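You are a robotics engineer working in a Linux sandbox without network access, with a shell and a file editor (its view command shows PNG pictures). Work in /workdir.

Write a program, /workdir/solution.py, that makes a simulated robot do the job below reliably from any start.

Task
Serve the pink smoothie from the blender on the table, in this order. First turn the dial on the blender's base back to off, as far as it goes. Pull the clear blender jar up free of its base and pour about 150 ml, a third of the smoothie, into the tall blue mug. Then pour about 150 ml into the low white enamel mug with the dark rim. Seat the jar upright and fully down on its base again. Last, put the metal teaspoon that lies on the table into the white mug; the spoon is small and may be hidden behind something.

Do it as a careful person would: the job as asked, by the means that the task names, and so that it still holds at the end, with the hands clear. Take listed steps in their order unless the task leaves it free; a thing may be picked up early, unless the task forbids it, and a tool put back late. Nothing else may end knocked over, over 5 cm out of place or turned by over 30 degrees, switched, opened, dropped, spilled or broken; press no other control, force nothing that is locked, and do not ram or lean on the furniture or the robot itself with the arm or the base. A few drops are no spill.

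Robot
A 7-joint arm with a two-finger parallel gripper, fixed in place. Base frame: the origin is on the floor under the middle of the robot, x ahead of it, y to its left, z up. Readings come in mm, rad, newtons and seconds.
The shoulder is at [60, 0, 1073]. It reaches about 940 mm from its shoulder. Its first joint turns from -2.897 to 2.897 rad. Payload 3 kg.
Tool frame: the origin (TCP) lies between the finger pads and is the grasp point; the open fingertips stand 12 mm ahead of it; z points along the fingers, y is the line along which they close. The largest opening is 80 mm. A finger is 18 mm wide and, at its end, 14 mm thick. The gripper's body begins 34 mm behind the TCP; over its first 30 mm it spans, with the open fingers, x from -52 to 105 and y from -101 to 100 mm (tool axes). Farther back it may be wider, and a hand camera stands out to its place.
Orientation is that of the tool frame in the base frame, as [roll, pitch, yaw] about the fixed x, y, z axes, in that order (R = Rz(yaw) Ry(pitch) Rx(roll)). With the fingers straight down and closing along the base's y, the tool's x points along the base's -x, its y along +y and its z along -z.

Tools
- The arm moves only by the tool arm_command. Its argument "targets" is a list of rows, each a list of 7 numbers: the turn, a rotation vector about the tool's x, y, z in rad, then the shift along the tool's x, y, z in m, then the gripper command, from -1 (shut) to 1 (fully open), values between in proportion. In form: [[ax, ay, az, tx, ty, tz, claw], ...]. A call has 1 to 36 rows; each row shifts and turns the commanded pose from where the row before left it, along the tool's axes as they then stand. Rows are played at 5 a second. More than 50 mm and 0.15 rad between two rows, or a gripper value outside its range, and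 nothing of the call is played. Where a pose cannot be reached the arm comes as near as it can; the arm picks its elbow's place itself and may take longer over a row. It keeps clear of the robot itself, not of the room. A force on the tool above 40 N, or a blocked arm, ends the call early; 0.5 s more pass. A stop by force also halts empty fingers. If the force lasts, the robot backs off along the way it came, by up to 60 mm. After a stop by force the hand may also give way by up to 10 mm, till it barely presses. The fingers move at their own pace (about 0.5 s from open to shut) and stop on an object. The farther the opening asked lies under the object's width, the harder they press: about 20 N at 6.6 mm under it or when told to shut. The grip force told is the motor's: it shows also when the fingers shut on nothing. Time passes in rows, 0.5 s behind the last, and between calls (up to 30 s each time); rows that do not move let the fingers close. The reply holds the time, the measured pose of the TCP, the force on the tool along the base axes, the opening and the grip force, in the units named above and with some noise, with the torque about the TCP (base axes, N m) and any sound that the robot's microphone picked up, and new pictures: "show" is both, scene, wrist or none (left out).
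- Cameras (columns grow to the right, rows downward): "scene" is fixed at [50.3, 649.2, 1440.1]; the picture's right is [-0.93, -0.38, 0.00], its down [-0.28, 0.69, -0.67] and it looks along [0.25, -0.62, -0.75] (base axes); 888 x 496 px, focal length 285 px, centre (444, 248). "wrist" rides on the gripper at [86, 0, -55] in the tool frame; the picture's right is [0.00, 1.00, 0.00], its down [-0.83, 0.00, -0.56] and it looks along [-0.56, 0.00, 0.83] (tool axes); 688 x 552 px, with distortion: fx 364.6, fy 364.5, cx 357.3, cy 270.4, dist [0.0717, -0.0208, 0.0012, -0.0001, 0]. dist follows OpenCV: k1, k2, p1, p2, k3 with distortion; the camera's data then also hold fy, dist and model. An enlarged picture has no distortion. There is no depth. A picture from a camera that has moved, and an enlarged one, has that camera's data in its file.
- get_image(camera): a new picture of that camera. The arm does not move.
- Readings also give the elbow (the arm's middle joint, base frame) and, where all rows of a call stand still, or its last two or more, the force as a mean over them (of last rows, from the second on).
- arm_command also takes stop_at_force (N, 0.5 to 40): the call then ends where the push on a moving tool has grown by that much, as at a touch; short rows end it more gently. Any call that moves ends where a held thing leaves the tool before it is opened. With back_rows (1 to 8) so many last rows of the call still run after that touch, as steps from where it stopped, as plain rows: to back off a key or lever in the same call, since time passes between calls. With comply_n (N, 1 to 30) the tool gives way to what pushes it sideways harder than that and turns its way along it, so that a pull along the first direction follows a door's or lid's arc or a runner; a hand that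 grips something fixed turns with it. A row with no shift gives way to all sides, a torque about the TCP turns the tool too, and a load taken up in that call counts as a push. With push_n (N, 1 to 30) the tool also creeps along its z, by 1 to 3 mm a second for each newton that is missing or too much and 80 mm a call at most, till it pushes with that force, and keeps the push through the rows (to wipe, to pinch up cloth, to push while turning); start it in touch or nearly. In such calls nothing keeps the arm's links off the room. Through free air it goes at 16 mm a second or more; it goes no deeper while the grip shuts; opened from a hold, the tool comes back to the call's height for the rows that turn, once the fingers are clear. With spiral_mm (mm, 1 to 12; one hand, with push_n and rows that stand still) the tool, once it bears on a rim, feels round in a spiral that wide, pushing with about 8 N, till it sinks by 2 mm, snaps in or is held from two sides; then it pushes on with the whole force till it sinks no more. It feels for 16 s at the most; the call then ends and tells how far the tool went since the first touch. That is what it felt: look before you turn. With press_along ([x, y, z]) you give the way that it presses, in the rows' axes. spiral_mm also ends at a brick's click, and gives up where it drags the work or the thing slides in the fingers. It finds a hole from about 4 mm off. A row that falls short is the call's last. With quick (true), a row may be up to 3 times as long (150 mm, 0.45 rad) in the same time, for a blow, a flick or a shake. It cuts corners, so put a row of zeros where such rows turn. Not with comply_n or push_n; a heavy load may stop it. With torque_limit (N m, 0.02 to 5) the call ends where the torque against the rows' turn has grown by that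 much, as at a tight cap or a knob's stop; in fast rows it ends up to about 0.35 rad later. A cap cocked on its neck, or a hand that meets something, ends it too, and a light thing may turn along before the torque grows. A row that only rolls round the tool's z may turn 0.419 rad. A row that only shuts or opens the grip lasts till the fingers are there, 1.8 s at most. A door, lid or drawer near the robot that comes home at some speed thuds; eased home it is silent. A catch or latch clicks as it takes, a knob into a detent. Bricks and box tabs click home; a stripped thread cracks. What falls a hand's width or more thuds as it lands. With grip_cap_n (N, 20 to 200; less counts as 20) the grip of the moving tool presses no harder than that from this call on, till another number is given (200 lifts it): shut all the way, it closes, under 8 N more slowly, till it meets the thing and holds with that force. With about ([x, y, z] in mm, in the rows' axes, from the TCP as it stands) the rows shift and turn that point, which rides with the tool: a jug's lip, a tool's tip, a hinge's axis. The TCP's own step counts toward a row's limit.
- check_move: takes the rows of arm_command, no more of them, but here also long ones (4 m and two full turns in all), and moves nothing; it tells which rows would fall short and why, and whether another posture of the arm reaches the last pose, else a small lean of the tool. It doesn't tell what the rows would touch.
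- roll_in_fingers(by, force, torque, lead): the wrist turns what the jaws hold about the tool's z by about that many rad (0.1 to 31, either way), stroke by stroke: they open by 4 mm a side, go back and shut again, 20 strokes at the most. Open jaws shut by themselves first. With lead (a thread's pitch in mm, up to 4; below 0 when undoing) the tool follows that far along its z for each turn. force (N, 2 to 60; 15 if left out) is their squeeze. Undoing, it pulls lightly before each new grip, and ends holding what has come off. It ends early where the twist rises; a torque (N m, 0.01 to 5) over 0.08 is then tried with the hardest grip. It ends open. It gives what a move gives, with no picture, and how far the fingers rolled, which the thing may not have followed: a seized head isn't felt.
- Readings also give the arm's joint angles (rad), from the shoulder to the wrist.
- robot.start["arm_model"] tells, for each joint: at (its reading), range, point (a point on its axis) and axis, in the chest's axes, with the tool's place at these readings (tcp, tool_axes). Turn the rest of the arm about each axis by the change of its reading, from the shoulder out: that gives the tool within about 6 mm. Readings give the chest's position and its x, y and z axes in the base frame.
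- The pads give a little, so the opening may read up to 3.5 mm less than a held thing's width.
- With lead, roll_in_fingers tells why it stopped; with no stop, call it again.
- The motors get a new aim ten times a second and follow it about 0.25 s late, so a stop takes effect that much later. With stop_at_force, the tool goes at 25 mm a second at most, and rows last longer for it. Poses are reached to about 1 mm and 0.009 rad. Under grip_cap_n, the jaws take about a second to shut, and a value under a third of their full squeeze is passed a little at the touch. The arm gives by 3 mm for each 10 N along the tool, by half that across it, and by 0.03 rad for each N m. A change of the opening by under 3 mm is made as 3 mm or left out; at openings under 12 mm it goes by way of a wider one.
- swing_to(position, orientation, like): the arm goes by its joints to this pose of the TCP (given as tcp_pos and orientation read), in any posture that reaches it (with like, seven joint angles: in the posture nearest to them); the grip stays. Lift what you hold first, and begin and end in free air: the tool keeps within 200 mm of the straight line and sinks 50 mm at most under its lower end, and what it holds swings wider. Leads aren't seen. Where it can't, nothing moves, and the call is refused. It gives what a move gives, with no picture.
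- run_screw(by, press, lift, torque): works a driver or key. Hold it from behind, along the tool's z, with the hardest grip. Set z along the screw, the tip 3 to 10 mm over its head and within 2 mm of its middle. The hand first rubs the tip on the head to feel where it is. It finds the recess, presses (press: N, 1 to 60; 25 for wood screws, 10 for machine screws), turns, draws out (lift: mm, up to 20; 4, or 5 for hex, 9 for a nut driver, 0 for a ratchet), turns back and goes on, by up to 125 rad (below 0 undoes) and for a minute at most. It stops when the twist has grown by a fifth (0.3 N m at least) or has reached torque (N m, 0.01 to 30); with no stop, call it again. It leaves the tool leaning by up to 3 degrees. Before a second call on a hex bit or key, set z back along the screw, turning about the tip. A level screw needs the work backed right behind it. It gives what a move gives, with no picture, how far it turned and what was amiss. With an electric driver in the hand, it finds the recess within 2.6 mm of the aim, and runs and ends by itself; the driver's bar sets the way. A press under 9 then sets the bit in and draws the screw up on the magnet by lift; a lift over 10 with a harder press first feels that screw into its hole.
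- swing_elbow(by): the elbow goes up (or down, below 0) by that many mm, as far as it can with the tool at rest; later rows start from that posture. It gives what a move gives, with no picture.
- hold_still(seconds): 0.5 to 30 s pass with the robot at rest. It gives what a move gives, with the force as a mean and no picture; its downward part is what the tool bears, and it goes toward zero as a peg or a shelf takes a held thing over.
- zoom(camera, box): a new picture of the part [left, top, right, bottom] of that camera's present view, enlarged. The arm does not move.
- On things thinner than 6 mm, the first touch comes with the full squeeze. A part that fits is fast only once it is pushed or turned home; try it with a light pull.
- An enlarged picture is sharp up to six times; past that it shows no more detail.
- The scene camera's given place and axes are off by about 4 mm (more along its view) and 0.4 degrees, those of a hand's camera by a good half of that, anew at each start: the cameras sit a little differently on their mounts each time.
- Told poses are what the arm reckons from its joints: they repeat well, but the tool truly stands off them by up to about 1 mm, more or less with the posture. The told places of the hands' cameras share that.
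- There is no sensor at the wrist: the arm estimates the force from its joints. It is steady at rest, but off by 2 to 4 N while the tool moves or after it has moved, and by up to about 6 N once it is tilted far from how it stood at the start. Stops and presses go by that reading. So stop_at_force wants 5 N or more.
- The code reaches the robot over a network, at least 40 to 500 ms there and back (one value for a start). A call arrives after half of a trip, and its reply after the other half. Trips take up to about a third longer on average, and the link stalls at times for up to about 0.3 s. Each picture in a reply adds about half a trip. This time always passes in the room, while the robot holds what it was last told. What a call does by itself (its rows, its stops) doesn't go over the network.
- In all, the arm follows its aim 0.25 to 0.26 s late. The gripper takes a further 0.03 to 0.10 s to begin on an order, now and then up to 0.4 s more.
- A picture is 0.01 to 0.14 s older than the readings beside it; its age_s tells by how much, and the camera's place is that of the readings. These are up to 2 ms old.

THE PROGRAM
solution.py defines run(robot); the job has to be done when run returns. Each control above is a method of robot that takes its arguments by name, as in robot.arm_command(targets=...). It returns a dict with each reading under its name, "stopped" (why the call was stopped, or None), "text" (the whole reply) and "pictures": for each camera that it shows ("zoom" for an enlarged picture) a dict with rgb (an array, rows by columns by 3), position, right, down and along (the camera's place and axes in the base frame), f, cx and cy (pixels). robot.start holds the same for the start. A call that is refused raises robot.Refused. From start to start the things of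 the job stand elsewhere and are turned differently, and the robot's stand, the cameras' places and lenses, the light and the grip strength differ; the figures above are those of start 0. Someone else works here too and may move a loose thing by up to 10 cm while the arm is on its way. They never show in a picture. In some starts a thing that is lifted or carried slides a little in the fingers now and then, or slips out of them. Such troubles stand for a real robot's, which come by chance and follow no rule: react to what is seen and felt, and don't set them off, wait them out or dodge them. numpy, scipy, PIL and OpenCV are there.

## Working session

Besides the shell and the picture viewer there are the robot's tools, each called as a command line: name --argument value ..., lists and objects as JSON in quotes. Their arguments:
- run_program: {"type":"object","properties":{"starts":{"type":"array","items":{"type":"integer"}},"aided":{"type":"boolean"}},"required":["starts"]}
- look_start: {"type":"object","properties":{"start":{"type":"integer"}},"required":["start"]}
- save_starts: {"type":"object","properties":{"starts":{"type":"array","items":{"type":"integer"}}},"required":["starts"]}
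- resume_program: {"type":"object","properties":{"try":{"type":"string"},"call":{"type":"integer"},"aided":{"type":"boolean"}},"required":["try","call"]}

Start 0 reads:
clock: 0.0
tcp_pos: [34.3, 445.2, 1202.7]
orientation: [3.141, 0.0, 3.14]
wrist_force: [0.0, 0.0, 0.0]
ft_torque: [0.0, 0.0, 0.0]
grip_width: 80.0
finger_force: 0.0
joint angles: [1.002, -0.426, 0.515, 2.108, 0.208, 1.414, 1.445]
elbow: [-9.2, -32.9, 1389.8]
chest position: [0.1, -0.1, 1072.8]
chest axes: [[1.0, 0.0, 0.0], [0.0, 1.0, 0.0], [0.0, 0.0, 1.0]]
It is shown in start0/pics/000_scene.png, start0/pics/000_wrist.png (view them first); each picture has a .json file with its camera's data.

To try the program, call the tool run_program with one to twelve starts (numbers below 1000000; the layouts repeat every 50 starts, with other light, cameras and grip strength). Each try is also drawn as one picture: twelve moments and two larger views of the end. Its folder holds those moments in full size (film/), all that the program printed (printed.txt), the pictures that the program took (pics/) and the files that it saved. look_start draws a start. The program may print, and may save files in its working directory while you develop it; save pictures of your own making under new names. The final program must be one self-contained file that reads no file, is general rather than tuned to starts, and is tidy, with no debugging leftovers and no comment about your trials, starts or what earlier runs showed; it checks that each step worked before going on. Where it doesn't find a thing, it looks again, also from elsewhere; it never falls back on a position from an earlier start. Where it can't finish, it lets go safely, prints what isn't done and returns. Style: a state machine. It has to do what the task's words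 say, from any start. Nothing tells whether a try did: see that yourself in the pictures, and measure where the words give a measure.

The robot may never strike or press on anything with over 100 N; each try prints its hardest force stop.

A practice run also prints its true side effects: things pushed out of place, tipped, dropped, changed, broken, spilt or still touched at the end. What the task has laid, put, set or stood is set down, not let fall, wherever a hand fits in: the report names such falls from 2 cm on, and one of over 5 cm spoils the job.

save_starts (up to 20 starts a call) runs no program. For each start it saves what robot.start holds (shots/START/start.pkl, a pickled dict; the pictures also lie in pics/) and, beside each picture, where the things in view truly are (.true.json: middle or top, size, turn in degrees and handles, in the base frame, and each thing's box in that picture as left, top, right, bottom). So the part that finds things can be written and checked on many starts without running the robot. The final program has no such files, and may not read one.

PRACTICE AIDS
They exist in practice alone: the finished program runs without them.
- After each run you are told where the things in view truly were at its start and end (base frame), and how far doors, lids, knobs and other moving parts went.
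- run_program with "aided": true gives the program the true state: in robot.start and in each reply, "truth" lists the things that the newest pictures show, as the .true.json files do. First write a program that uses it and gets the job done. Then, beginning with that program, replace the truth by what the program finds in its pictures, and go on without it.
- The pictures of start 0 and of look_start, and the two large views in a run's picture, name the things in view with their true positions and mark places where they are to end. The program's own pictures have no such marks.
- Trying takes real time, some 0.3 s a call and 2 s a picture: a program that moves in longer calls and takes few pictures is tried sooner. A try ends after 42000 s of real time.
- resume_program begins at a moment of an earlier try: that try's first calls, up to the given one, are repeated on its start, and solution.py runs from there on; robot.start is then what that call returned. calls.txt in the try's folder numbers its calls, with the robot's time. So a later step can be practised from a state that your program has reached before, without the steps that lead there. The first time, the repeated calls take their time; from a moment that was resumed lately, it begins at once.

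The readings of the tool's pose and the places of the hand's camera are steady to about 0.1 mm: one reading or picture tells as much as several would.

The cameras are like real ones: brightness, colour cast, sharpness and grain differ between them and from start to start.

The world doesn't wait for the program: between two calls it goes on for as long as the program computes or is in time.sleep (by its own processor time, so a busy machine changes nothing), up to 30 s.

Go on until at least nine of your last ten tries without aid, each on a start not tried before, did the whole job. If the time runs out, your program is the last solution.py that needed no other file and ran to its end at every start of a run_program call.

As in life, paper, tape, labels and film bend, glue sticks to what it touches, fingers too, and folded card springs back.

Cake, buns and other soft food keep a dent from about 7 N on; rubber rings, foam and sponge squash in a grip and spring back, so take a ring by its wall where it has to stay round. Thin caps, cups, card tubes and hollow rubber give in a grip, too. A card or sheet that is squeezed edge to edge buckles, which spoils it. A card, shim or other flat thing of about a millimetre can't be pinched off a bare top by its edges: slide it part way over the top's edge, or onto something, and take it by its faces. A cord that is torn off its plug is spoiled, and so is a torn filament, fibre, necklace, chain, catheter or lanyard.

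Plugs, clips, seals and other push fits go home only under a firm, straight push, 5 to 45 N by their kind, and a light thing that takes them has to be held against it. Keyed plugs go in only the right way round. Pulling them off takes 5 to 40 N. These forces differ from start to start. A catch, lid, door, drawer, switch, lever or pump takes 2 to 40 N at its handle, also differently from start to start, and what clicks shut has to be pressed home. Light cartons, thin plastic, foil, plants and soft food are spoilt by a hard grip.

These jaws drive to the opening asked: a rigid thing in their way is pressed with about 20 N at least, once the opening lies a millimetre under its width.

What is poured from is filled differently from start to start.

```bash
cd /workdir; ls -laR . | head -50; cat start0/pics/*.json; nproc; free -g; python3 -V; python3 -c "import cv2,scipy,numpy;print(cv2.__version__,scipy.__version__,numpy.__version__)"; pip list 2>/dev/null
```

```text
.:
total 16
drwxr-xr-x  4 agent agent 4096 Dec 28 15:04 .
drwxr-xr-x 22 root  root  4096 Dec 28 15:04 ..
drwxr-xr-x  2 agent agent 4096 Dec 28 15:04 pics
drwxr-xr-x  3 agent agent 4096 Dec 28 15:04 start0

./pics:
total 8
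drwxr-xr-x 2 agent agent 4096 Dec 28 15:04 .
drwxr-xr-x 4 agent agent 4096 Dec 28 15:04 ..

./start0:
total 12
drwxr-xr-x 3 agent agent 4096 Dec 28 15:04 .
drwxr-xr-x 4 agent agent 4096 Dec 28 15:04 ..
drwxr-xr-x 2 agent agent 4096 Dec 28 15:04 pics

./start0/pics:
total 1180
drwxr-xr-x 2 agent agent   4096 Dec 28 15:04 .
drwxr-xr-x 3 agent agent   4096 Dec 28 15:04 ..
-rw-r--r-- 1 agent agent    195 Jan  1  1970 000_scene.json
-rw-r--r-- 1 agent agent 717303 Jan  1  1970 000_scene.png
-rw-r--r-- 1 agent agent    273 Jan  1  1970 000_wrist.json
-rw-r--r-- 1 agent agent 470782 Jan  1  1970 000_wrist.png
{"position": [50.3, 649.2, 1440.1], "right": [-0.9269, -0.3754, 0.0], "down": [-0.2804, 0.6922, -0.665], "along": [0.2496, -0.6164, -0.7468], "f": 285.4, "cx": 444.0, "cy": 248.0, "age_s": 0.107}{"position": [-51.6, 444.9, 1256.9], "right": [0.0011, 1.0, 0.0006], "down": [0.8271, -0.0013, 0.5621], "along": [0.5621, -0.0002, -0.8271], "f": 364.6, "cx": 357.3, "cy": 270.4, "fy": 364.5, "dist": [0.0717, -0.0208, 0.0012, -0.0001, 0], "model": "radial", "age_s": 0.101}2
               total        used        free      shared  buff/cache   available
Mem:               3           0           3           0           0           3
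Swap:              0           0           0
Python 3.13.15
4.12.0 1.16.1 2.3.5
```

View /workdir/start0/pics/000_scene.png

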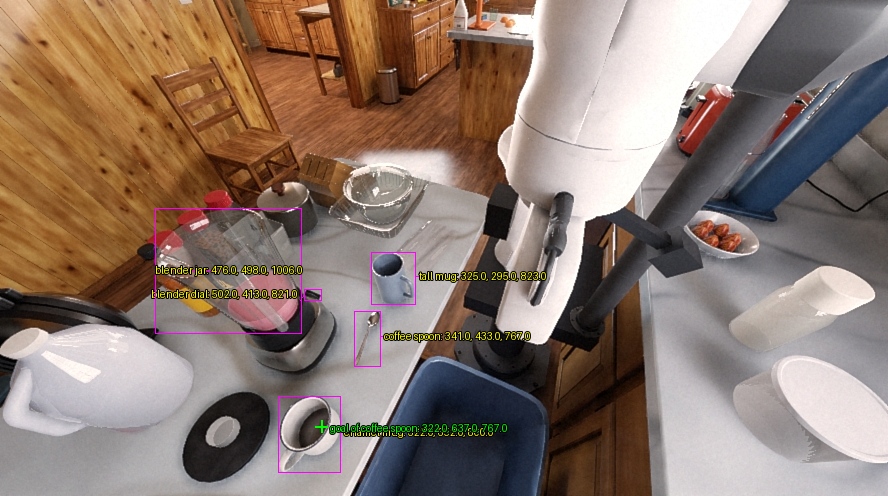

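View /workdir/start0/pics/000_wrist.png

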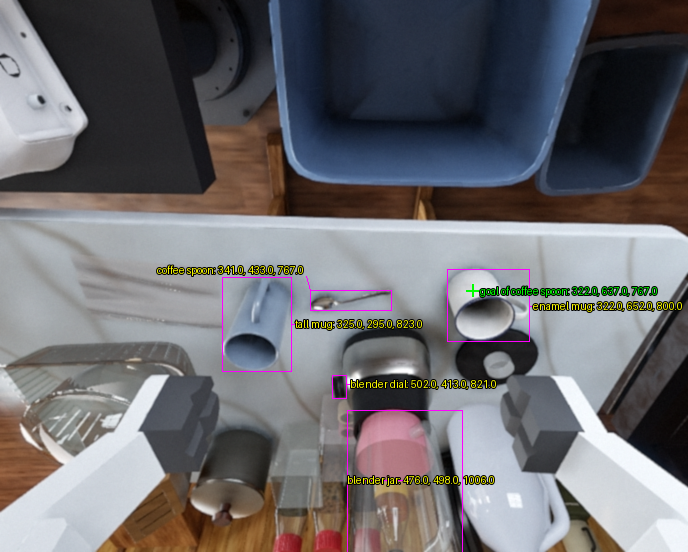

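save_starts --starts '[0,1,2,3,4,5,6,7,8,9,10,11,12,13,14,15,16,17,18,19]'

```text
shots/0: start.pkl, pics/000_scene.true.json, pics/000_wrist.true.json
shots/1: start.pkl, pics/000_scene.true.json, pics/000_wrist.true.json
shots/2: start.pkl, pics/000_scene.true.json, pics/000_wrist.true.json
shots/3: start.pkl, pics/000_scene.true.json, pics/000_wrist.true.json
shots/4: start.pkl, pics/000_scene.true.json, pics/000_wrist.true.json
shots/5: start.pkl, pics/000_scene.true.json, pics/000_wrist.true.json
shots/6: start.pkl, pics/000_scene.true.json, pics/000_wrist.true.json
shots/7: start.pkl, pics/000_scene.true.json, pics/000_wrist.true.json
shots/8: start.pkl, pics/000_scene.true.json, pics/000_wrist.true.json
shots/9: start.pkl, pics/000_scene.true.json, pics/000_wrist.true.json
shots/10: start.pkl, pics/000_scene.true.json, pics/000_wrist.true.json
shots/11: start.pkl, pics/000_scene.true.json, pics/000_wrist.true.json
shots/12: start.pkl, pics/000_scene.true.json, pics/000_wrist.true.json
shots/13: start.pkl, pics/000_scene.true.json, pics/000_wrist.true.json
shots/14: start.pkl, pics/000_scene.true.json, pics/000_wrist.true.json
shots/15: start.pkl, pics/000_scene.true.json, pics/000_wrist.true.json
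shots/16: start.pkl, pics/000_scene.true.json, pics/000_wrist.true.json
shots/17: start.pkl, pics/000_scene.true.json, pics/000_wrist.true.json
shots/18: start.pkl, pics/000_scene.true.json, pics/000_wrist.true.json
shots/19: start.pkl, pics/000_scene.true.json, pics/000_wrist.true.json
```

```bash
cd /workdir; ls -R shots | head -30; cat shots/0/pics/*.true.json
```

```text
shots:
0
1
10
11
12
13
14
15
16
17
18
19
2
3
4
5
6
7
8
9

shots/0:
pics
start.pkl

shots/0/pics:
000_scene.json
000_scene.png
000_scene.true.json
{"time_s": 0.0, "things": [{"name": "blender dial", "centre": [502.0, 413.0, 821.0], "handles": [[503.0, 407.0, 821.0]], "moves": "turns", "axis": [-0.14, 0.99, -0.09], "pivot": [501.0, 422.0, 820.0], "now": 60.0, "shut_open": [0.0, 60.0], "box": [304, 289, 321, 300]}, {"name": "blender jar", "centre": [476.0, 498.0, 1006.0], "size": [177.0, 148.0, 223.0], "yaw": 8.0, "tilt": 0, "foot_top_z": [895.0, 1118.0], "handles": [[394.0, 539.0, 1022.0]], "box": [155, 208, 301, 333]}, {"name": "tall mug", "centre": [325.0, 295.0, 823.0], "size": [117.0, 78.0, 125.0], "yaw": 169.0, "tilt": 0, "foot_top_z": [760.0, 885.0], "handles": [[274.0, 305.0, 831.0]], "box": [371, 252, 415, 304]}, {"name": "enamel mug", "centre": [322.0, 652.0, 800.0], "size": [118.0, 86.0, 80.0], "yaw": 88.0, "tilt": 0, "foot_top_z": [760.0, 840.0], "handles": [[324.0, 709.0, 811.0]], "box": [278, 396, 340, 472]}, {"name": "coffee spoon", "centre": [341.0, 433.0, 767.0], "size": [140.0, 29.0, 14.0], "yaw": -81.0, "tilt": 0, "foot_top_z": [760.0, 774.0], "handles": [[338.0, 452.0, 767.0]], "box": [354, 311, 380, 366]}]}{"time_s": 0.0, "things": [{"name": "blender dial", "centre": [502.0, 413.0, 821.0], "handles": [[503.0, 407.0, 821.0]], "moves": "turns", "axis": [-0.14, 0.99, -0.09], "pivot":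 [501.0, 422.0, 820.0], "now": 60.0, "shut_open": [0.0, 60.0], "box": [332, 375, 346, 398]}, {"name": "blender jar", "centre": [476.0, 498.0, 1006.0], "size": [177.0, 148.0, 223.0], "yaw": 8.0, "tilt": 0, "foot_top_z": [895.0, 1118.0], "handles": [[394.0, 539.0, 1022.0]], "box": [347, 410, 462, 556]}, {"name": "tall mug", "centre": [325.0, 295.0, 823.0], "size": [117.0, 78.0, 125.0], "yaw": 169.0, "tilt": 0, "foot_top_z": [760.0, 885.0], "handles": [[274.0, 305.0, 831.0]], "box": [222, 277, 291, 371]}, {"name": "enamel mug", "centre": [322.0, 652.0, 800.0], "size": [118.0, 86.0, 80.0], "yaw": 88.0, "tilt": 0, "foot_top_z": [760.0, 840.0], "handles": [[324.0, 709.0, 811.0]], "box": [447, 269, 529, 341]}, {"name": "coffee spoon", "centre": [341.0, 433.0, 767.0], "size": [140.0, 29.0, 14.0], "yaw": -81.0, "tilt": 0, "foot_top_z": [760.0, 774.0], "handles": [[338.0, 452.0, 767.0]], "box": [310, 290, 391, 310]}]}
```

save_starts --starts '[20,21,22,23,24,25,26,27,28,29,30,31,32,33,34,35]'

```text
shots/20: start.pkl, pics/000_scene.true.json, pics/000_wrist.true.json
shots/21: start.pkl, pics/000_scene.true.json, pics/000_wrist.true.json
shots/22: start.pkl, pics/000_scene.true.json, pics/000_wrist.true.json
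shots/23: start.pkl, pics/000_scene.true.json, pics/000_wrist.true.json
shots/24: start.pkl, pics/000_scene.true.json, pics/000_wrist.true.json
shots/25: start.pkl, pics/000_scene.true.json, pics/000_wrist.true.json
shots/26: start.pkl, pics/000_scene.true.json, pics/000_wrist.true.json
shots/27: start.pkl, pics/000_scene.true.json, pics/000_wrist.true.json
shots/28: start.pkl, pics/000_scene.true.json, pics/000_wrist.true.json
shots/29: start.pkl, pics/000_scene.true.json, pics/000_wrist.true.json
shots/30: start.pkl, pics/000_scene.true.json, pics/000_wrist.true.json
shots/31: start.pkl, pics/000_scene.true.json, pics/000_wrist.true.json
shots/32: start.pkl, pics/000_scene.true.json, pics/000_wrist.true.json
shots/33: start.pkl, pics/000_scene.true.json, pics/000_wrist.true.json
shots/34: start.pkl, pics/000_scene.true.json, pics/000_wrist.true.json
shots/35: start.pkl, pics/000_scene.true.json, pics/000_wrist.true.json
```

```bash
cd /workdir; cat > /tmp/a.py <<'E'
import pickle,json,numpy as np,glob,os
d=pickle.load(open('shots/0/start.pkl','rb'))
for k,v in d.items():
    if k!='pictures': print(k,v)
for k,v in d['pictures'].items(): print(k,{a:(b if a!='rgb' else b.shape) for a,b in v.items()})
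for s in sorted(map(int,os.listdir('shots'))):
    d=pickle.load(open(f'shots/{s}/start.pkl','rb'))
    print('==',s,d['tcp_pos'],d['orientation'],d['pictures']['scene']['position'],d['pictures']['scene']['f'],[v for k,v in d.items() if 'chest' in k][0])
    th={}
    for c in ['scene','wrist']:
        for t in json.load(open(f'shots/{s}/pics/000_{c}.true.json'))['things']:
            th.setdefault(t['name'],[t,''])[1]+=c[0]
    for n,(t,c) in th.items():
        print('  ',n,c,{k:v for k,v in t.items() if k not in('name','box','moves','tilt')})
E
python3 /tmp/a.py | cut -c1-1500 | head -90
```

```text
stopped None
text clock: 0.0
tcp_pos: [34.3, 445.2, 1202.7]
orientation: [3.141, 0.0, 3.14]
wrist_force: [0.0, 0.0, 0.0]
ft_torque: [0.0, 0.0, 0.0]
grip_width: 80.0
finger_force: 0.0
joint angles: [1.002, -0.426, 0.515, 2.108, 0.208, 1.414, 1.445]
elbow: [-9.2, -32.9, 1389.8]
chest position: [0.1, -0.1, 1072.8]
chest axes: [[1.0, 0.0, 0.0], [0.0, 1.0, 0.0], [0.0, 0.0, 1.0]]
clock 0.0
tcp_pos [34.3, 445.2, 1202.7]
orientation [3.141, 0.0, 3.14]
wrist_force [0.0, 0.0, 0.0]
ft_torque [0.0, 0.0, 0.0]
grip_width 80.0
finger_force 0.0
joint angles [1.002, -0.426, 0.515, 2.108, 0.208, 1.414, 1.445]
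elbow [-9.2, -32.9, 1389.8]
chest position [0.1, -0.1, 1072.8]
chest axes [[1.0, 0.0, 0.0], [0.0, 1.0, 0.0], [0.0, 0.0, 1.0]]
arm_model {'at': [1.00112, -0.42603, 0.51487, 2.10783, 0.20822, 1.41407, 1.44461], 'range': [[-2.86234, 2.86234], [-1.72788, 1.72788], [-2.86234, 2.86234], [0.10472, 3.03687], [-2.86234, 2.86234], [-0.57596, 3.12414], [-3.64774, 2.07694]], 'point': [[60.0, 0.0, 0.0], [60.0, 0.0, 0.0], [-10.4, -110.0, 287.8], [-9.4, -33.0, 317.4], [23.4, 357.9, 336.9], [23.4, 357.9, 336.9], [34.5, 445.1, 229.9]], 'axis': [[0.0, 0.0, 1.0], [-0.8421, 0.5394, 0.0], [-0.2229, -0.348, 0.9106], [-0.9748, 0.0919, -0.2035], [0.1251, 0.9797, -0.1569], [-0.9919, 0.1267, 0.0006], [-0.0007, -0.0006, -1.0]], 'slides': [False, False, False, False, False, False, False], 'tcp': [34.4, 445.1, 129.9], 'tool_axes': [[-1.0, 0.001, 0.0007], [0.001, 1.0, -0.0006], [-0.0007, -0.0006, -1.0]]}
scene {'position': array([  50.3,  649.2, 1440.1]), 'right': array([-0.9269, -0.3754,  0.    ]), 'down': array([-0.2804,  0.6922, -0.665 ]), 'along': array([ 0.2496, -0.6164, -0.7468]), 'f': 285.4, 'cx': 444.0, 'cy': 248.0, 'age_s': 0.107, 'rgb': (496, 888, 3)}
wrist {'position': array([ -51.6,  444.9, 1256.9]), 'right': array([1.1e-03, 1.0e+00, 6.0e-04]), 'down': array([ 0.8271, -0.0013,  0.5621]), 'along': array([ 5.621e-01, -2.000e-04, -8.271e-01]), 'f': 364.6, 'cx': 357.3, 'cy': 270.4, 'fy': 364.5, 'dist': array([ 0.0717, -0.0208,  0.0012, -0.0001,  0.    ]), 'model': 'radial', 'age_s': 0.101, 'rgb': (552, 688, 3)}
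== 0 [34.3, 445.2, 1202.7] [3.141, 0.0, 3.14] [  50.3  649.2 1440.1] 285.4 [0.1, -0.1, 1072.8]
   blender dial sw {'centre': [502.0, 413.0, 821.0], 'handles': [[503.0, 407.0, 821.0]], 'axis': [-0.14, 0.99, -0.09], 'pivot': [501.0, 422.0, 820.0], 'now': 60.0, 'shut_open': [0.0, 60.0]}
   blender jar sw {'centre': [476.0, 498.0, 1006.0], 'size': [177.0, 148.0, 223.0], 'yaw': 8.0, 'foot_top_z': [895.0, 1118.0], 'handles': [[394.0, 539.0, 1022.0]]}
   tall mug sw {'centre': [325.0, 295.0, 823.0], 'size': [117.0, 78.0, 125.0], 'yaw': 169.0, 'foot_top_z': [760.0, 885.0], 'handles': [[274.0, 305.0, 831.0]]}
   enamel mug sw {'centre': [322.0, 652.0, 800.0], 'size': [118.0, 86.0, 80.0], 'yaw': 88.0, 'foot_top_z': [760.0, 840.0], 'handles': [[324.0, 709.0, 811.0]]}
   coffee spoon sw {'centre': [341.0, 433.0, 767.0], 'size': [140.0, 29.0, 14.0], 'yaw': -81.0, 'foot_top_z': [760.0, 774.0], 'handles': [[338.0, 452.0, 767.0]]}
== 1 [524.1, 131.2, 1188.6] [-3.141, 0.0, -3.141] [ 220.6 -499.5 1600.1] 340.7 [0.1, 0.0, 1072.8]
   blender dial sw {'centre': [502.0, 363.0, 821.0], 'handles': [[503.0, 357.0, 821.0]], 'axis': [-0.14, 0.99, -0.09], 'pivot': [501.0, 372.0, 820.0], 'now': 60.0, 'shut_open': [0.0, 60.0]}
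   blender jar sw {'centre': [476.0, 448.0, 1006.0], 'size': [177.0, 148.0, 223.0], 'yaw': 8.0, 'foot_top_z': [895.0, 1118.0], 'handles': [[394.0, 489.0, 1022.0]]}
   tall mug sw {'centre': [457.0, 264.0, 823.0], 'size': [117.0, 78.0, 125.0], 'yaw': -63.0, 'foot_top_z': [760.0, 885.0], 'handles': [[481.0, 219.0, 831.0]]}
   enamel mug sw {'centre': [309.0, 576.0, 800.0], 'size': [118.0, 86.0, 80.0], 'yaw': 155.0, 'foot_top_z': [760.0, 840.0], 'handles': [[258.0, 600.0, 811.0]]}
   coffee spoon sw {'centre': [300.0, 346.0, 767.0], 'size': [140.0, 29.0, 14.0], 'yaw': -7.0, 'foot_top_z': [760.0, 774.0], 'handles': [[281.0, 348.0, 767.0]]}
   casserole lid sw {'centre': [535.0, -35.0, 919.0], 'size': [222.0, 222.0, 65.0], 'yaw': 0.0, 'foot_top_z': [886.0, 951.0], 'handles': [[535.0, -35.0, 943.0]]}
   glass casserole sw {'centre': [535.0, -35.0, 828.0], 'size': [224.0, 224.0, 126.0], 'yaw': 0.0, 'foot_top_z': [765.0, 891.0]}
   small pot lid sw {'centre': [785.0, 125.0, 893.0], 'size': [148.0, 148.0, 47.0], 'yaw': 0.0, 'foot_top_z': [870.0, 917.0], 'handles': [[785.0, 125.0, 909.0]]}
   ribbed baking dish sw {'centre': [540.0, -55.0, 799.0], 'size': [250.0, 332.0, 78.0], 'yaw': 2.0, 'foot_top_z': [760.0, 838.0]}
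   red cap sw {'centre': [872.0, 250.0, 935.0], 'size': [56.0, 56.0, 19.0], 'yaw': 0.0, 'foot_top_z': [925.0, 944.0]}
== 2 [432.6, 226.7, 1150.1] [3.142, 0.0, 3.141] [ 399.5 -499.4 1600. ] 306.3 [-0.1, 0.1, 1073.2]
   blender dial sw {'centre': [502.0, 363.0, 821.0], 'handles': [[503.0, 357.0, 821.0]], 'axis': [-0.14, 0.99, -0.09], 'pivot': [501.0, 372.0, 820.0], 'now': 60.0, 'shut_open': [0.0, 60.0]}
   blender jar sw {'centre': [476.0, 448.0, 1006.0], 'size': [177.0, 148.0, 223.0], 'yaw': 8.0, 'foot_top_z': [895.0, 1118.0], 'handles': [[394.0, 489.0, 1022.0]]}
   tall mug sw {'centre': [327.0, 256.0, 823.0], 'size': [117.0, 78.0, 125.0], 'yaw': 66.0, 'foot_top_z': [760.0, 885.0], 'handles': [[348.0, 303.0, 831.0]]}
   enamel mug sw {'centre': [336.0, 726.0, 800.0], 'size': [118.0, 86.0, 80.0], 'yaw': 105.0, 'foot_top_z': [760.0, 840.0], 'handles': [[322.0, 780.0, 811.0]]}
   coffee spoon sw {'centre': [324.0, 448.0, 767.0], 'size': [140.0, 29.0, 14.0], 'yaw': 48.0, 'foot_top_z': [760.0, 774.0], 'handles': [[311.0, 433.0, 767.0]]}
   casserole lid sw {'centre': [535.0, -35.0, 919.0], 'size': [222.0, 222.0, 65.0], 'yaw': 0.0, 'foot_top_z': [886.0, 951.0], 'handles': [[535.0, -35.0, 943.0]]}
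   cordless blender sw {'centre': [490.0, 450.0, 838.0], 'size': [168.0, 168.0, 156.0], 'yaw': 8.0, 'foot_top_z': [760.0, 916.0]}
   glass casserole sw {'centre': [535.0, -35.0, 828.0], 'size': [224.0, 224.0, 126.0], 'yaw': 0.0, 'foot_top_z': [765.0, 891.0]}
   clear wrap sw {'centre': [336.0, 50.0, 763.0], 'corners': [[284.0, 168.0, 762.0], [254.0, -50.0, 760.0], [387.0, -68.0, 761.0], [419.0, 149.0, 760.0]], 'top_z': 771.0, 'own_corners': [[254.0, -50.0, 760.0], [387.0, -68.0, 761.0], [419.0, 149.0, 760.0], [284.0, 168.0, 762.0]], 'lies_open': 0.97}
   lid sw {'centre': [765.0, 465.0, 988.0], 'size': [32.0, 32.0, 16.0], 'yaw': 50.0, 'foot_top_z': [980.0, 996.0]}
   clear bag sw {'centre': [665.0, 375.0, 808.0], 'corners': [[727.0, 425.0, 792.0], [602.0, 425.0, 871.0], [602.0, 325.0, 761.0], [727.0, 325.0, 761.0]], 'top_z': 871.0}
== 3 [449.0, 181.8, 1192.8] [3.142, -0.002, 3.14] [ 399.4 -649.2 1600.1] 384.6 [0.1, -0.0, 1072.9]
   blender dial sw {'centre': [502.0, 363.0, 821.0], 'handles': [[503.0, 357.0, 821.0]], 'axis': [-0.14, 0.99, -0.09], 'pivot': [501.0, 372.0, 820.0], 'now': 60.0, 'shut_open': [0.0, 60.0]}
   blender jar sw {'centre': [476.0, 448.0, 1006.0], 'size': [177.0, 148.0, 223.0], 'yaw': 8.0, 'foot_top_z': [895.0, 1118.0], 'handles': [[394.0, 489.0, 1022.0]]}
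   tall mug sw {'centre': [513.0, 234.0, 823.0], 'size': [117.0, 78.0, 125.0], 'yaw': 73.0, 'foot_top_z': [760.0, 885.0], 'handles': [[528.0, 283.0, 831.0]]}
   enamel mug sw {'centre': [269.0, 417.0, 800.0], 'size': [118.0, 86.0, 80.0], 'yaw': -4.0, 'foot_top_z': [760.0, 840.0], 'handles': [[326.0, 413.0, 811.0]]}
   blender seat sw {'top': [490.0, 450.0, 895.0], 'size': [112.0, 112.0], 'yaw': 8.0}
   coffee spoon sw {'centre': [288.0, 240.0, 767.0], 'size': [140.0, 29.0, 14.0], 'yaw': 35.0, 'foot_top_z': [760.0, 774.0], 'handles': [[272.0, 229.0, 767.0]]}
   casserole lid sw {'centre': [535.0, -35.0, 919.0], 'size': [222.0, 222.0, 65.0], 'yaw': 0.0, 'foot_top_z': [886.0, 951.0], 'handles': [[535.0, -35.0, 943.0]]}
   glass casserole sw {'centre': [535.0, -35.0, 828.0], 'size': [224.0, 224.0, 126.0], 'yaw': 0.0, 'foot_top_z': [765.0, 891.0]}
== 4 [386.3, 147.1, 1233.7] [-3.141, 0.0, -3.141] [  50.1  649.4 1600. ] 265.9 [-0.0, 0.0, 1072.9]
   blender dial sw {'centre': [502.0, 363.0, 821.0], 'handles': [[503.0, 357.0, 821.0]], 'axis': [-0.14, 0.99, -0.09], 'pivot': [501.0, 372.0, 820.0], 'now': 60.0, 'shut_open': [0.0, 60.0]}
   blender jar sw {'centre': [476.0, 448.0, 1006.0], 'size': [177.0, 148.0, 223.0], 'yaw': 8.0, 'foot_top_z': [895.0, 1118.0], 'handles': [[394.0, 489.0, 1022.0]]}
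   tall mug sw {'centre': [512.0, 265.0, 823.0], 'size': [117.0, 78.0, 125.0], 'yaw': 177.0, 'foot_top_z': [760.0, 885.0], 'handles': [[461.0, 268.0, 831.0]]}
   enamel mug sw {'centre': [281.0, 807.0, 800.0], 'size': [118.0, 86.0, 80.0], 'yaw': 93.0, 'foot_top_z': [760.0, 840.0], 'handles': [[278.0, 864.0, 811.0]]}
   coffee spoon sw {'centre': [275.0, 281.0, 767.0], 'size': [140.0, 29.0, 14.0], 'yaw': 6.0, 'foot_top_z': [760.0, 774.0], 'handles': [[256.0, 279.0, 767.0]]}
   casserole lid sw {'centre': [535.0, -35.0, 919.0], 'size': [222.0, 222.0, 65.0], 'yaw': 0.0, 'foot_top_z': [886.0, 951.0], 'handles': [[535.0, -35.0, 943.0]]}
== 5 [117.3, 371.8, 1161.3] [3.138, -0.002, 3.141] [ 219.6 -648.9 1600.7] 355.3 [0.0, -0.0, 1073.0]
   blender dial sw {'centre': [502.0, 463.0, 821.0], 'handles': [[503.0, 457.0, 821.0]], 'axis': [-0.14, 0.99, -0.09], 'pivot': [501.0, 472.0, 820.0], 'now': 60.0, 'shut_open': [0.0, 60.0]}
   blender jar sw {'centre': [476.0, 548.0, 1006.0], 'size': [177.0, 148.0, 223.0], 'yaw': 8.0, 'foot_top_z': [895.0, 1118.0], 'handles': [[394.0, 589.0, 1022.0]]}
   tall mug sw {'centre': [284.0, 317.0, 823.0], 'size': [117.0, 78.0, 125.0], 'yaw': 4.0, 'foot_top_z': [760.0, 885.0], 'handles': [[335.0, 321.0, 831.0]]}
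   enamel mug sw {'centre': [264.0, 678.0, 800.0], 'size': [118.0, 86.0, 80.0], 'yaw': -72.0, 'foot_top_z': [760.0, 840.0], 'handles': [[281.0, 624.0, 811.0]]}
   blender seat sw {'top': [490.0, 550.0, 895.0], 'size': [112.0, 112.0], 'yaw': 8.0}
   coffee spoon sw {'centre': [264.0, 528.0, 767.0], 'size': [140.0, 29.0, 14.0], 'yaw': -48.0, 'foot_top_z': [760.0, 774.0], 'handles': [[251.0, 542.0, 767.0]]}
== 6 [315.4, 271.1, 1223.8] [-3.141, 0.0, 3.142] [ 399.8 -648.9 1600.4] 369.8 [-0.2, -0.1, 1073.2]
   blender dial sw {'centre': [502.0, 363.0, 821.0], 'handles': [[503.0, 357.0, 821.0]], 'axis': [-0.14, 0.99, -0.09], 'pivot': [501.0, 372.0, 820.0], 'now': 60.0, 'shut_open': [0.0, 60.0]}
   blender jar sw {'centre': [476.0, 448.0, 1006.0], 'size': [177.0, 148.0, 223.0], 'yaw': 8.0, 'foot_top_z': [895.0, 1118.0], 'handles': [[394.0, 489.0, 1022.0]]}
   tall mug sw {'centre': [283.0, 237.0, 823.0], 'size': [117.0, 78.0, 125.0], 'yaw': 174.0, 'foot_top_z': [760.0, 885.0], 'handles': [[232.0, 242.0, 831.0]]}
   enamel mug sw {'centre': [301.0, 703.0, 800.0], 'size': [118.0, 86.0, 80.0], 'yaw': 96.0, 'foot_top_z': [760.0, 840.0], 'handles': [[296.0, 759.0, 811.0]]}
   coffee spoon sw {'centre': [277.0, 520.0, 767.0], 'size': [140.0, 29.0, 14.0], 'yaw': -37.0, 'foot_top_z': [760.0, 774.0], 'handles': [[261.0, 531.0, 767.0]]}
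== 7 [460.0, 55.0, 1165.5] [3.141, 0.002, 3.141] [  50.9 -500.1 1440.2] 265.9 [-0.0, -0.0, 1073.1]
   blender dial sw {'centre': [413.0, -452.0, 821.0], 'handles': [[407.0, -453.0, 821.0]], 'axis': [0.99, 0.14, -0.09], 'pivot': [422.0, -451.0, 820.0], 'now': 60.0, 'shut_open': [0.0, 60.0]}
   blender jar sw {'centre': [498.0, -426.0, 1006.0], 'size': [177.0, 148.0, 223.0], 'yaw': -82.0, 'foot_top_z': [895.0, 1118.0], 'handles': [[539.0, -344.0, 1022.0]]}
   tall mug sw {'centre': [246.0, -484.0, 823.0], 'size': [117.0, 78.0, 125.0], 'yaw': -9.0, 'foot_top_z': [760.0, 885.0], 'handles': [[297.0, -492.0, 831.0]]}
   enamel mug sw {'centre': [781.0, -258.0, 800.0], 'size': [118.0, 86.0, 80.0], 'yaw': -41.0, 'foot_top_z': [760.0, 840.0], 'handles': [[824.0, -295.0, 811.0]]}
   coffee spoon sw {'centre': [438.0, -213.0, 767.0], 'size': [140.0, 29.0, 14.0], 'yaw': -173.0, 'foot_top_z': [760.0, 774.0], 'handles': [[457.0, -210.0, 767.0]]}Traceback (most recent call last):
  File "/tmp/a.py", line 14, in <module>
    print('  ',n,c,{k:v for k,v in t.items() if k not in('name','box','moves','tilt')})
    ~~~~~^^^^^^^^^^^^^^^^^^^^^^^^^^^^^^^^^^^^^^^^^^^^^^^^^^^^^^^^^^^^^^^^^^^^^^^^^^^^^^
BrokenPipeError: [Errno 32] Broken pipe
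```

```bash
cd /workdir; mkdir -p dev; cat > dev/data.py <<'E'
import pickle,json,numpy as np,glob,os
def load(s):
    d=pickle.load(open(f'/workdir/shots/{s}/start.pkl','rb'))
    th={}
    for c in ['scene','wrist']:
        for t in json.load(open(f'/workdir/shots/{s}/pics/000_{c}.true.json'))['things']:
            th.setdefault(t['name'],dict(t,seen=''))['seen']+=c[0]
    return d,th
def starts(): return sorted(map(int,os.listdir('/workdir/shots')))
E
cat > /tmp/a.py <<'E'
import sys; sys.path.insert(0,'/workdir/dev')
from data import *
for s in starts():
    d,th=load(s)
    o=f"{s:2d} tcp{np.round(d['tcp_pos']).astype(int)} cam{np.round(d['pictures']['scene']['position']).astype(int)} f{d['pictures']['scene']['f']:.0f} ch{d['chest position'][2]:.0f}"
    for n in ['blender jar','tall mug','enamel mug','coffee spoon']:
        t=th.get(n)
        o+=f" |{n[-3:]} "+(f"{t['seen']} {[int(x) for x in t['centre']]} {t['yaw']:.0f}" if t else '-')
    t=th.get('blender dial'); o+=f" dial {t['seen']} {t['now']}" if t else ' -'
    print(o)
E
python3 /tmp/a.py
cat > dev/sheet.py <<'E'
import sys,cv2,numpy as np
def sheet(files,out,cols=3,scale=0.66):
    ims=[cv2.imread(f) if isinstance(f,str) else f for f in files]
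    ims=[cv2.resize(i,None,fx=scale,fy=scale,interpolation=cv2.INTER_AREA) for i in ims]
    h=max(i.shape[0] for i in ims); w=max(i.shape[1] for i in ims)
    rows=(len(ims)+cols-1)//cols
    S=np.zeros((rows*h,cols*w,3),np.uint8)
    for k,i in enumerate(ims):
        if isinstance(files[k],str): cv2.putText(i,files[k][-30:],(3,14),0,0.45,(0,255,255),1)
        S[k//cols*h:k//cols*h+i.shape[0],k%cols*w:k%cols*w+i.shape[1]]=i
    cv2.imwrite(out,S)
if __name__=='__main__':
    sheet(sys.argv[4:],sys.argv[1],int(sys.argv[2]),float(sys.argv[3]))
E
python3 dev/sheet.py /tmp/s1.jpg 3 0.72 shots/{1,2,3,4,5,6,7,8,9,10,11,12}/pics/000_scene.png
python3 dev/sheet.py /tmp/w1.jpg 4 0.7 shots/{1,2,3,4,5,6,7,8,9,10,11,12}/pics/000_wrist.png
```

```text
 0 tcp[  34  445 1203] cam[  50  649 1440] f285 ch1073 |jar sw [476, 498, 1006] 8 |mug sw [325, 295, 823] 169 |mug sw [322, 652, 800] 88 |oon sw [341, 433, 767] -81 dial sw 60.0
 1 tcp[ 524  131 1189] cam[ 221 -500 1600] f341 ch1073 |jar sw [476, 448, 1006] 8 |mug sw [457, 264, 823] -63 |mug sw [309, 576, 800] 155 |oon sw [300, 346, 767] -7 dial sw 60.0
 2 tcp[ 433  227 1150] cam[ 400 -499 1600] f306 ch1073 |jar sw [476, 448, 1006] 8 |mug sw [327, 256, 823] 66 |mug sw [336, 726, 800] 105 |oon sw [324, 448, 767] 48 dial sw 60.0
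 3 tcp[ 449  182 1193] cam[ 399 -649 1600] f385 ch1073 |jar sw [476, 448, 1006] 8 |mug sw [513, 234, 823] 73 |mug sw [269, 417, 800] -4 |oon sw [288, 240, 767] 35 dial sw 60.0
 4 tcp[ 386  147 1234] cam[  50  649 1600] f266 ch1073 |jar sw [476, 448, 1006] 8 |mug sw [512, 265, 823] 177 |mug sw [281, 807, 800] 93 |oon sw [275, 281, 767] 6 dial sw 60.0
 5 tcp[ 117  372 1161] cam[ 220 -649 1601] f355 ch1073 |jar sw [476, 548, 1006] 8 |mug sw [284, 317, 823] 4 |mug sw [264, 678, 800] -72 |oon sw [264, 528, 767] -48 dial sw 60.0
 6 tcp[ 315  271 1224] cam[ 400 -649 1600] f370 ch1073 |jar sw [476, 448, 1006] 8 |mug sw [283, 237, 823] 174 |mug sw [301, 703, 800] 96 |oon sw [277, 520, 767] -37 dial sw 60.0
 7 tcp[ 460   55 1166] cam[  51 -500 1440] f266 ch1073 |jar sw [498, -426, 1006] -82 |mug sw [246, -484, 823] -9 |mug sw [781, -258, 800] -41 |oon sw [438, -213, 767] -173 dial sw 60.0
 8 tcp[  47  472 1188] cam[ 400 -649 1600] f296 ch1073 |jar sw [476, 448, 1006] 8 |mug sw [294, 266, 823] 114 |mug sw [329, 714, 800] -97 |oon sw [249, 436, 767] -68 dial sw 60.0
 9 tcp[  99  419 1141] cam[ 400 -499 1600] f340 ch1073 |jar sw [476, 448, 1006] 8 |mug sw [405, 263, 823] -155 |mug sw [296, 584, 800] -71 |oon sw [272, 471, 767] 174 dial sw 60.0
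10 tcp[  99  360 1191] cam[ 220 -649 1441] f343 ch1073 |jar sw [476, 448, 1006] 8 |mug sw [354, 239, 823] -138 |mug sw [324, 740, 800] -169 |oon sw [355, 493, 767] -88 dial sw 60.0
11 tcp[  57 -397 1234] cam[ 400  649 1600] f365 ch1073 |jar sw [498, -476, 1006] -82 |mug sw [299, -341, 823] 170 |mug sw [679, -317, 800] -49 |oon sw [421, -261, 767] -178 dial sw 60.0
12 tcp[ 138 -380 1204] cam[ 221 -650 1600] f384 ch1073 |jar sw [448, -476, 1006] -82 |mug sw [268, -284, 823] -66 |mug sw [535, -269, 800] 38 |oon sw [400, -290, 767] -90 dial sw 60.0
13 tcp[ 441  -74 1190] cam[  51 -500 1440] f312 ch1073 |jar sw [498, -426, 1006] -82 |mug sw [301, -433, 823] 87 |mug sw [783, -232, 800] 3 |oon sw [468, -214, 767] 113 dial sw 60.0
14 tcp[ 422    1 1154] cam[ 400 -650 1600] f277 ch1073 |jar sw [498, -426, 1006] -82 |mug sw [330, -425, 823] -103 |mug sw [732, -234, 800] -31 |oon sw [289, -297, 767] -7 dial sw 60.0
15 tcp[ 369   99 1224] cam[ 220 -649 1600] f296 ch1073 |jar sw [476, 448, 1006] 8 |mug sw [285, 261, 823] 5 |mug sw [346, 662, 800] 90 |oon sw [384, 256, 767] -98 dial sw 60.0
16 tcp[ 405  -98 1241] cam[ 221 -650 1600] f307 ch1073 |jar sw [448, -476, 1006] -82 |mug sw [281, -469, 823] -67 |mug sw [665, -309, 800] -113 |oon sw [374, -311, 767] -164 dial sw 60.0
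17 tcp[ 439    3 1147] cam[  51  649 1440] f311 ch1073 |jar sw [476, 498, 1006] 8 |mug sw [496, 265, 823] 85 |mug sw [309, 556, 800] -43 |oon sw [273, 308, 767] -106 dial sw 60.0
18 tcp[  90 -535 1216] cam[ 400  649 1441] f292 ch1073 |jar sw [448, -476, 1006] -82 |mug sw [241, -276, 823] -89 |mug sw [678, -289, 800] -178 |oon sw [420, -278, 767] -65 dial sw 60.0
19 tcp[ 498  228 1215] cam[  51 -649 1600] f397 ch1073 |jar sw [476, 448, 1006] 8 |mug sw [449, 242, 823] -34 |mug sw [304, 609, 800] -139 |oon sw [282, 382, 767] -89 dial sw 60.0
20 tcp[ 356  378 1145] cam[ 399 -649 1600] f351 ch1073 |jar sw [476, 498, 1006] 8 |mug sw [286, 337, 823] -76 |mug sw [286, 817, 800] -133 |oon sw [319, 540, 767] 83 dial sw 60.0
21 tcp[ 385  319 1220] cam[  51  500 1440] f266 ch1073 |jar sw [476, 548, 1006] 8 |mug sw [493, 358, 823] -134 |mug sw [287, 708, 800] 40 |oon sw [277, 519, 767] -112 dial sw 60.0
22 tcp[ 196  324 1246] cam[ 401 -649 1600] f288 ch1073 |jar sw [476, 448, 1006] 8 |mug sw [556, 266, 823] 5 |mug sw [275, 524, 800] -64 |oon sw [323, 361, 767] 64 dial sw 60.0
23 tcp[ 399   63 1158] cam[  51  500 1440] f266 ch1073 |jar sw [476, 548, 1006] 8 |mug sw [335, 384, 823] -173 |mug sw [253, 660, 800] 95 |oon sw [340, 533, 767] -82 dial sw 60.0
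24 tcp[ 270  403 1160] cam[ 400 -499 1440] f324 ch1073 |jar sw [476, 448, 1006] 8 |mug sw [446, 267, 823] 95 |mug sw [308, 783, 800] -46 |oon sw [286, 319, 767] 2 dial sw 60.0
25 tcp[ 374   30 1192] cam[  50 -499 1600] f298 ch1073 |jar sw [476, 448, 1006] 8 |mug sw [382, 242, 823] -6 |mug sw [289, 544, 800] -8 |oon sw [271, 323, 767] -179 dial sw 60.0
26 tcp[ 142  520 1169] cam[ 400 -649 1601] f402 ch1073 |jar sw [476, 548, 1006] 8 |mug sw [423, 344, 823] -100 |mug sw [270, 662, 800] -94 |oon sw [320, 506, 767] 89 dial sw 60.0
27 tcp[ 138  430 1177] cam[ 400 -649 1600] f377 ch1073 |jar sw [476, 448, 1006] 8 |mug sw [276, 269, 823] 164 |mug sw [322, 649, 800] -156 |oon sw [277, 425, 767] -111 dial sw 60.0
28 tcp[ 406  210 1164] cam[  50 -649 1600] f406 ch1073 |jar sw [476, 448, 1006] 8 |mug sw [371, 271, 823] -98 |mug sw [296, 664, 800] -59 |oon sw [318, 422, 767] 106 dial sw 60.0
29 tcp[ 381  143 1184] cam[ 220 -499 1600] f354 ch1073 |jar sw [476, 448, 1006] 8 |mug sw [476, 226, 823] -72 |mug sw [286, 658, 800] 50 |oon sw [288, 361, 767] 46 dial sw 60.0
30 tcp[ 423  355 1235] cam[ 399 -499 1600] f378 ch1073 |jar sw [476, 548, 1006] 8 |mug sw [338, 379, 823] -24 |mug sw [299, 642, 800] -37 |oon sw [454, 361, 767] 105 dial sw 60.0
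31 tcp[ 188  511 1242] cam[ 399 -499 1600] f339 ch1073 |jar sw [476, 448, 1006] 8 |mug sw [431, 236, 823] 143 |mug sw [308, 618, 800] 159 |oon sw [267, 472, 767] 20 dial sw 60.0
32 tcp[ 122  537 1208] cam[ 400 -649 1600] f301 ch1073 |jar sw [476, 448, 1006] 8 |mug sw [475, 244, 823] -82 |mug sw [315, 518, 800] -179 |oon sw [304, 392, 767] -51 dial sw 60.0
33 tcp[ 432  347 1171] cam[ 220 -499 1600] f319 ch1073 |jar sw [476, 448, 1006] 8 |mug sw [270, 298, 823] 153 |mug sw [292, 740, 800] 29 |oon sw [278, 419, 767] -16 dial sw 60.0
34 tcp[ 145  390 1150] cam[ 400 -499 1441] f314 ch1073 |jar sw [476, 448, 1006] 8 |mug sw [291, 245, 823] 61 |mug sw [277, 504, 800] 175 |oon sw [468, 271, 767] -87 dial sw 60.0
35 tcp[ 210  473 1164] cam[ 400 -499 1600] f340 ch1073 |jar sw [476, 448, 1006] 8 |mug sw [464, 249, 823] -115 |mug sw [276, 614, 800] 49 |oon sw [234, 246, 767] -88 dial sw 60.0
```

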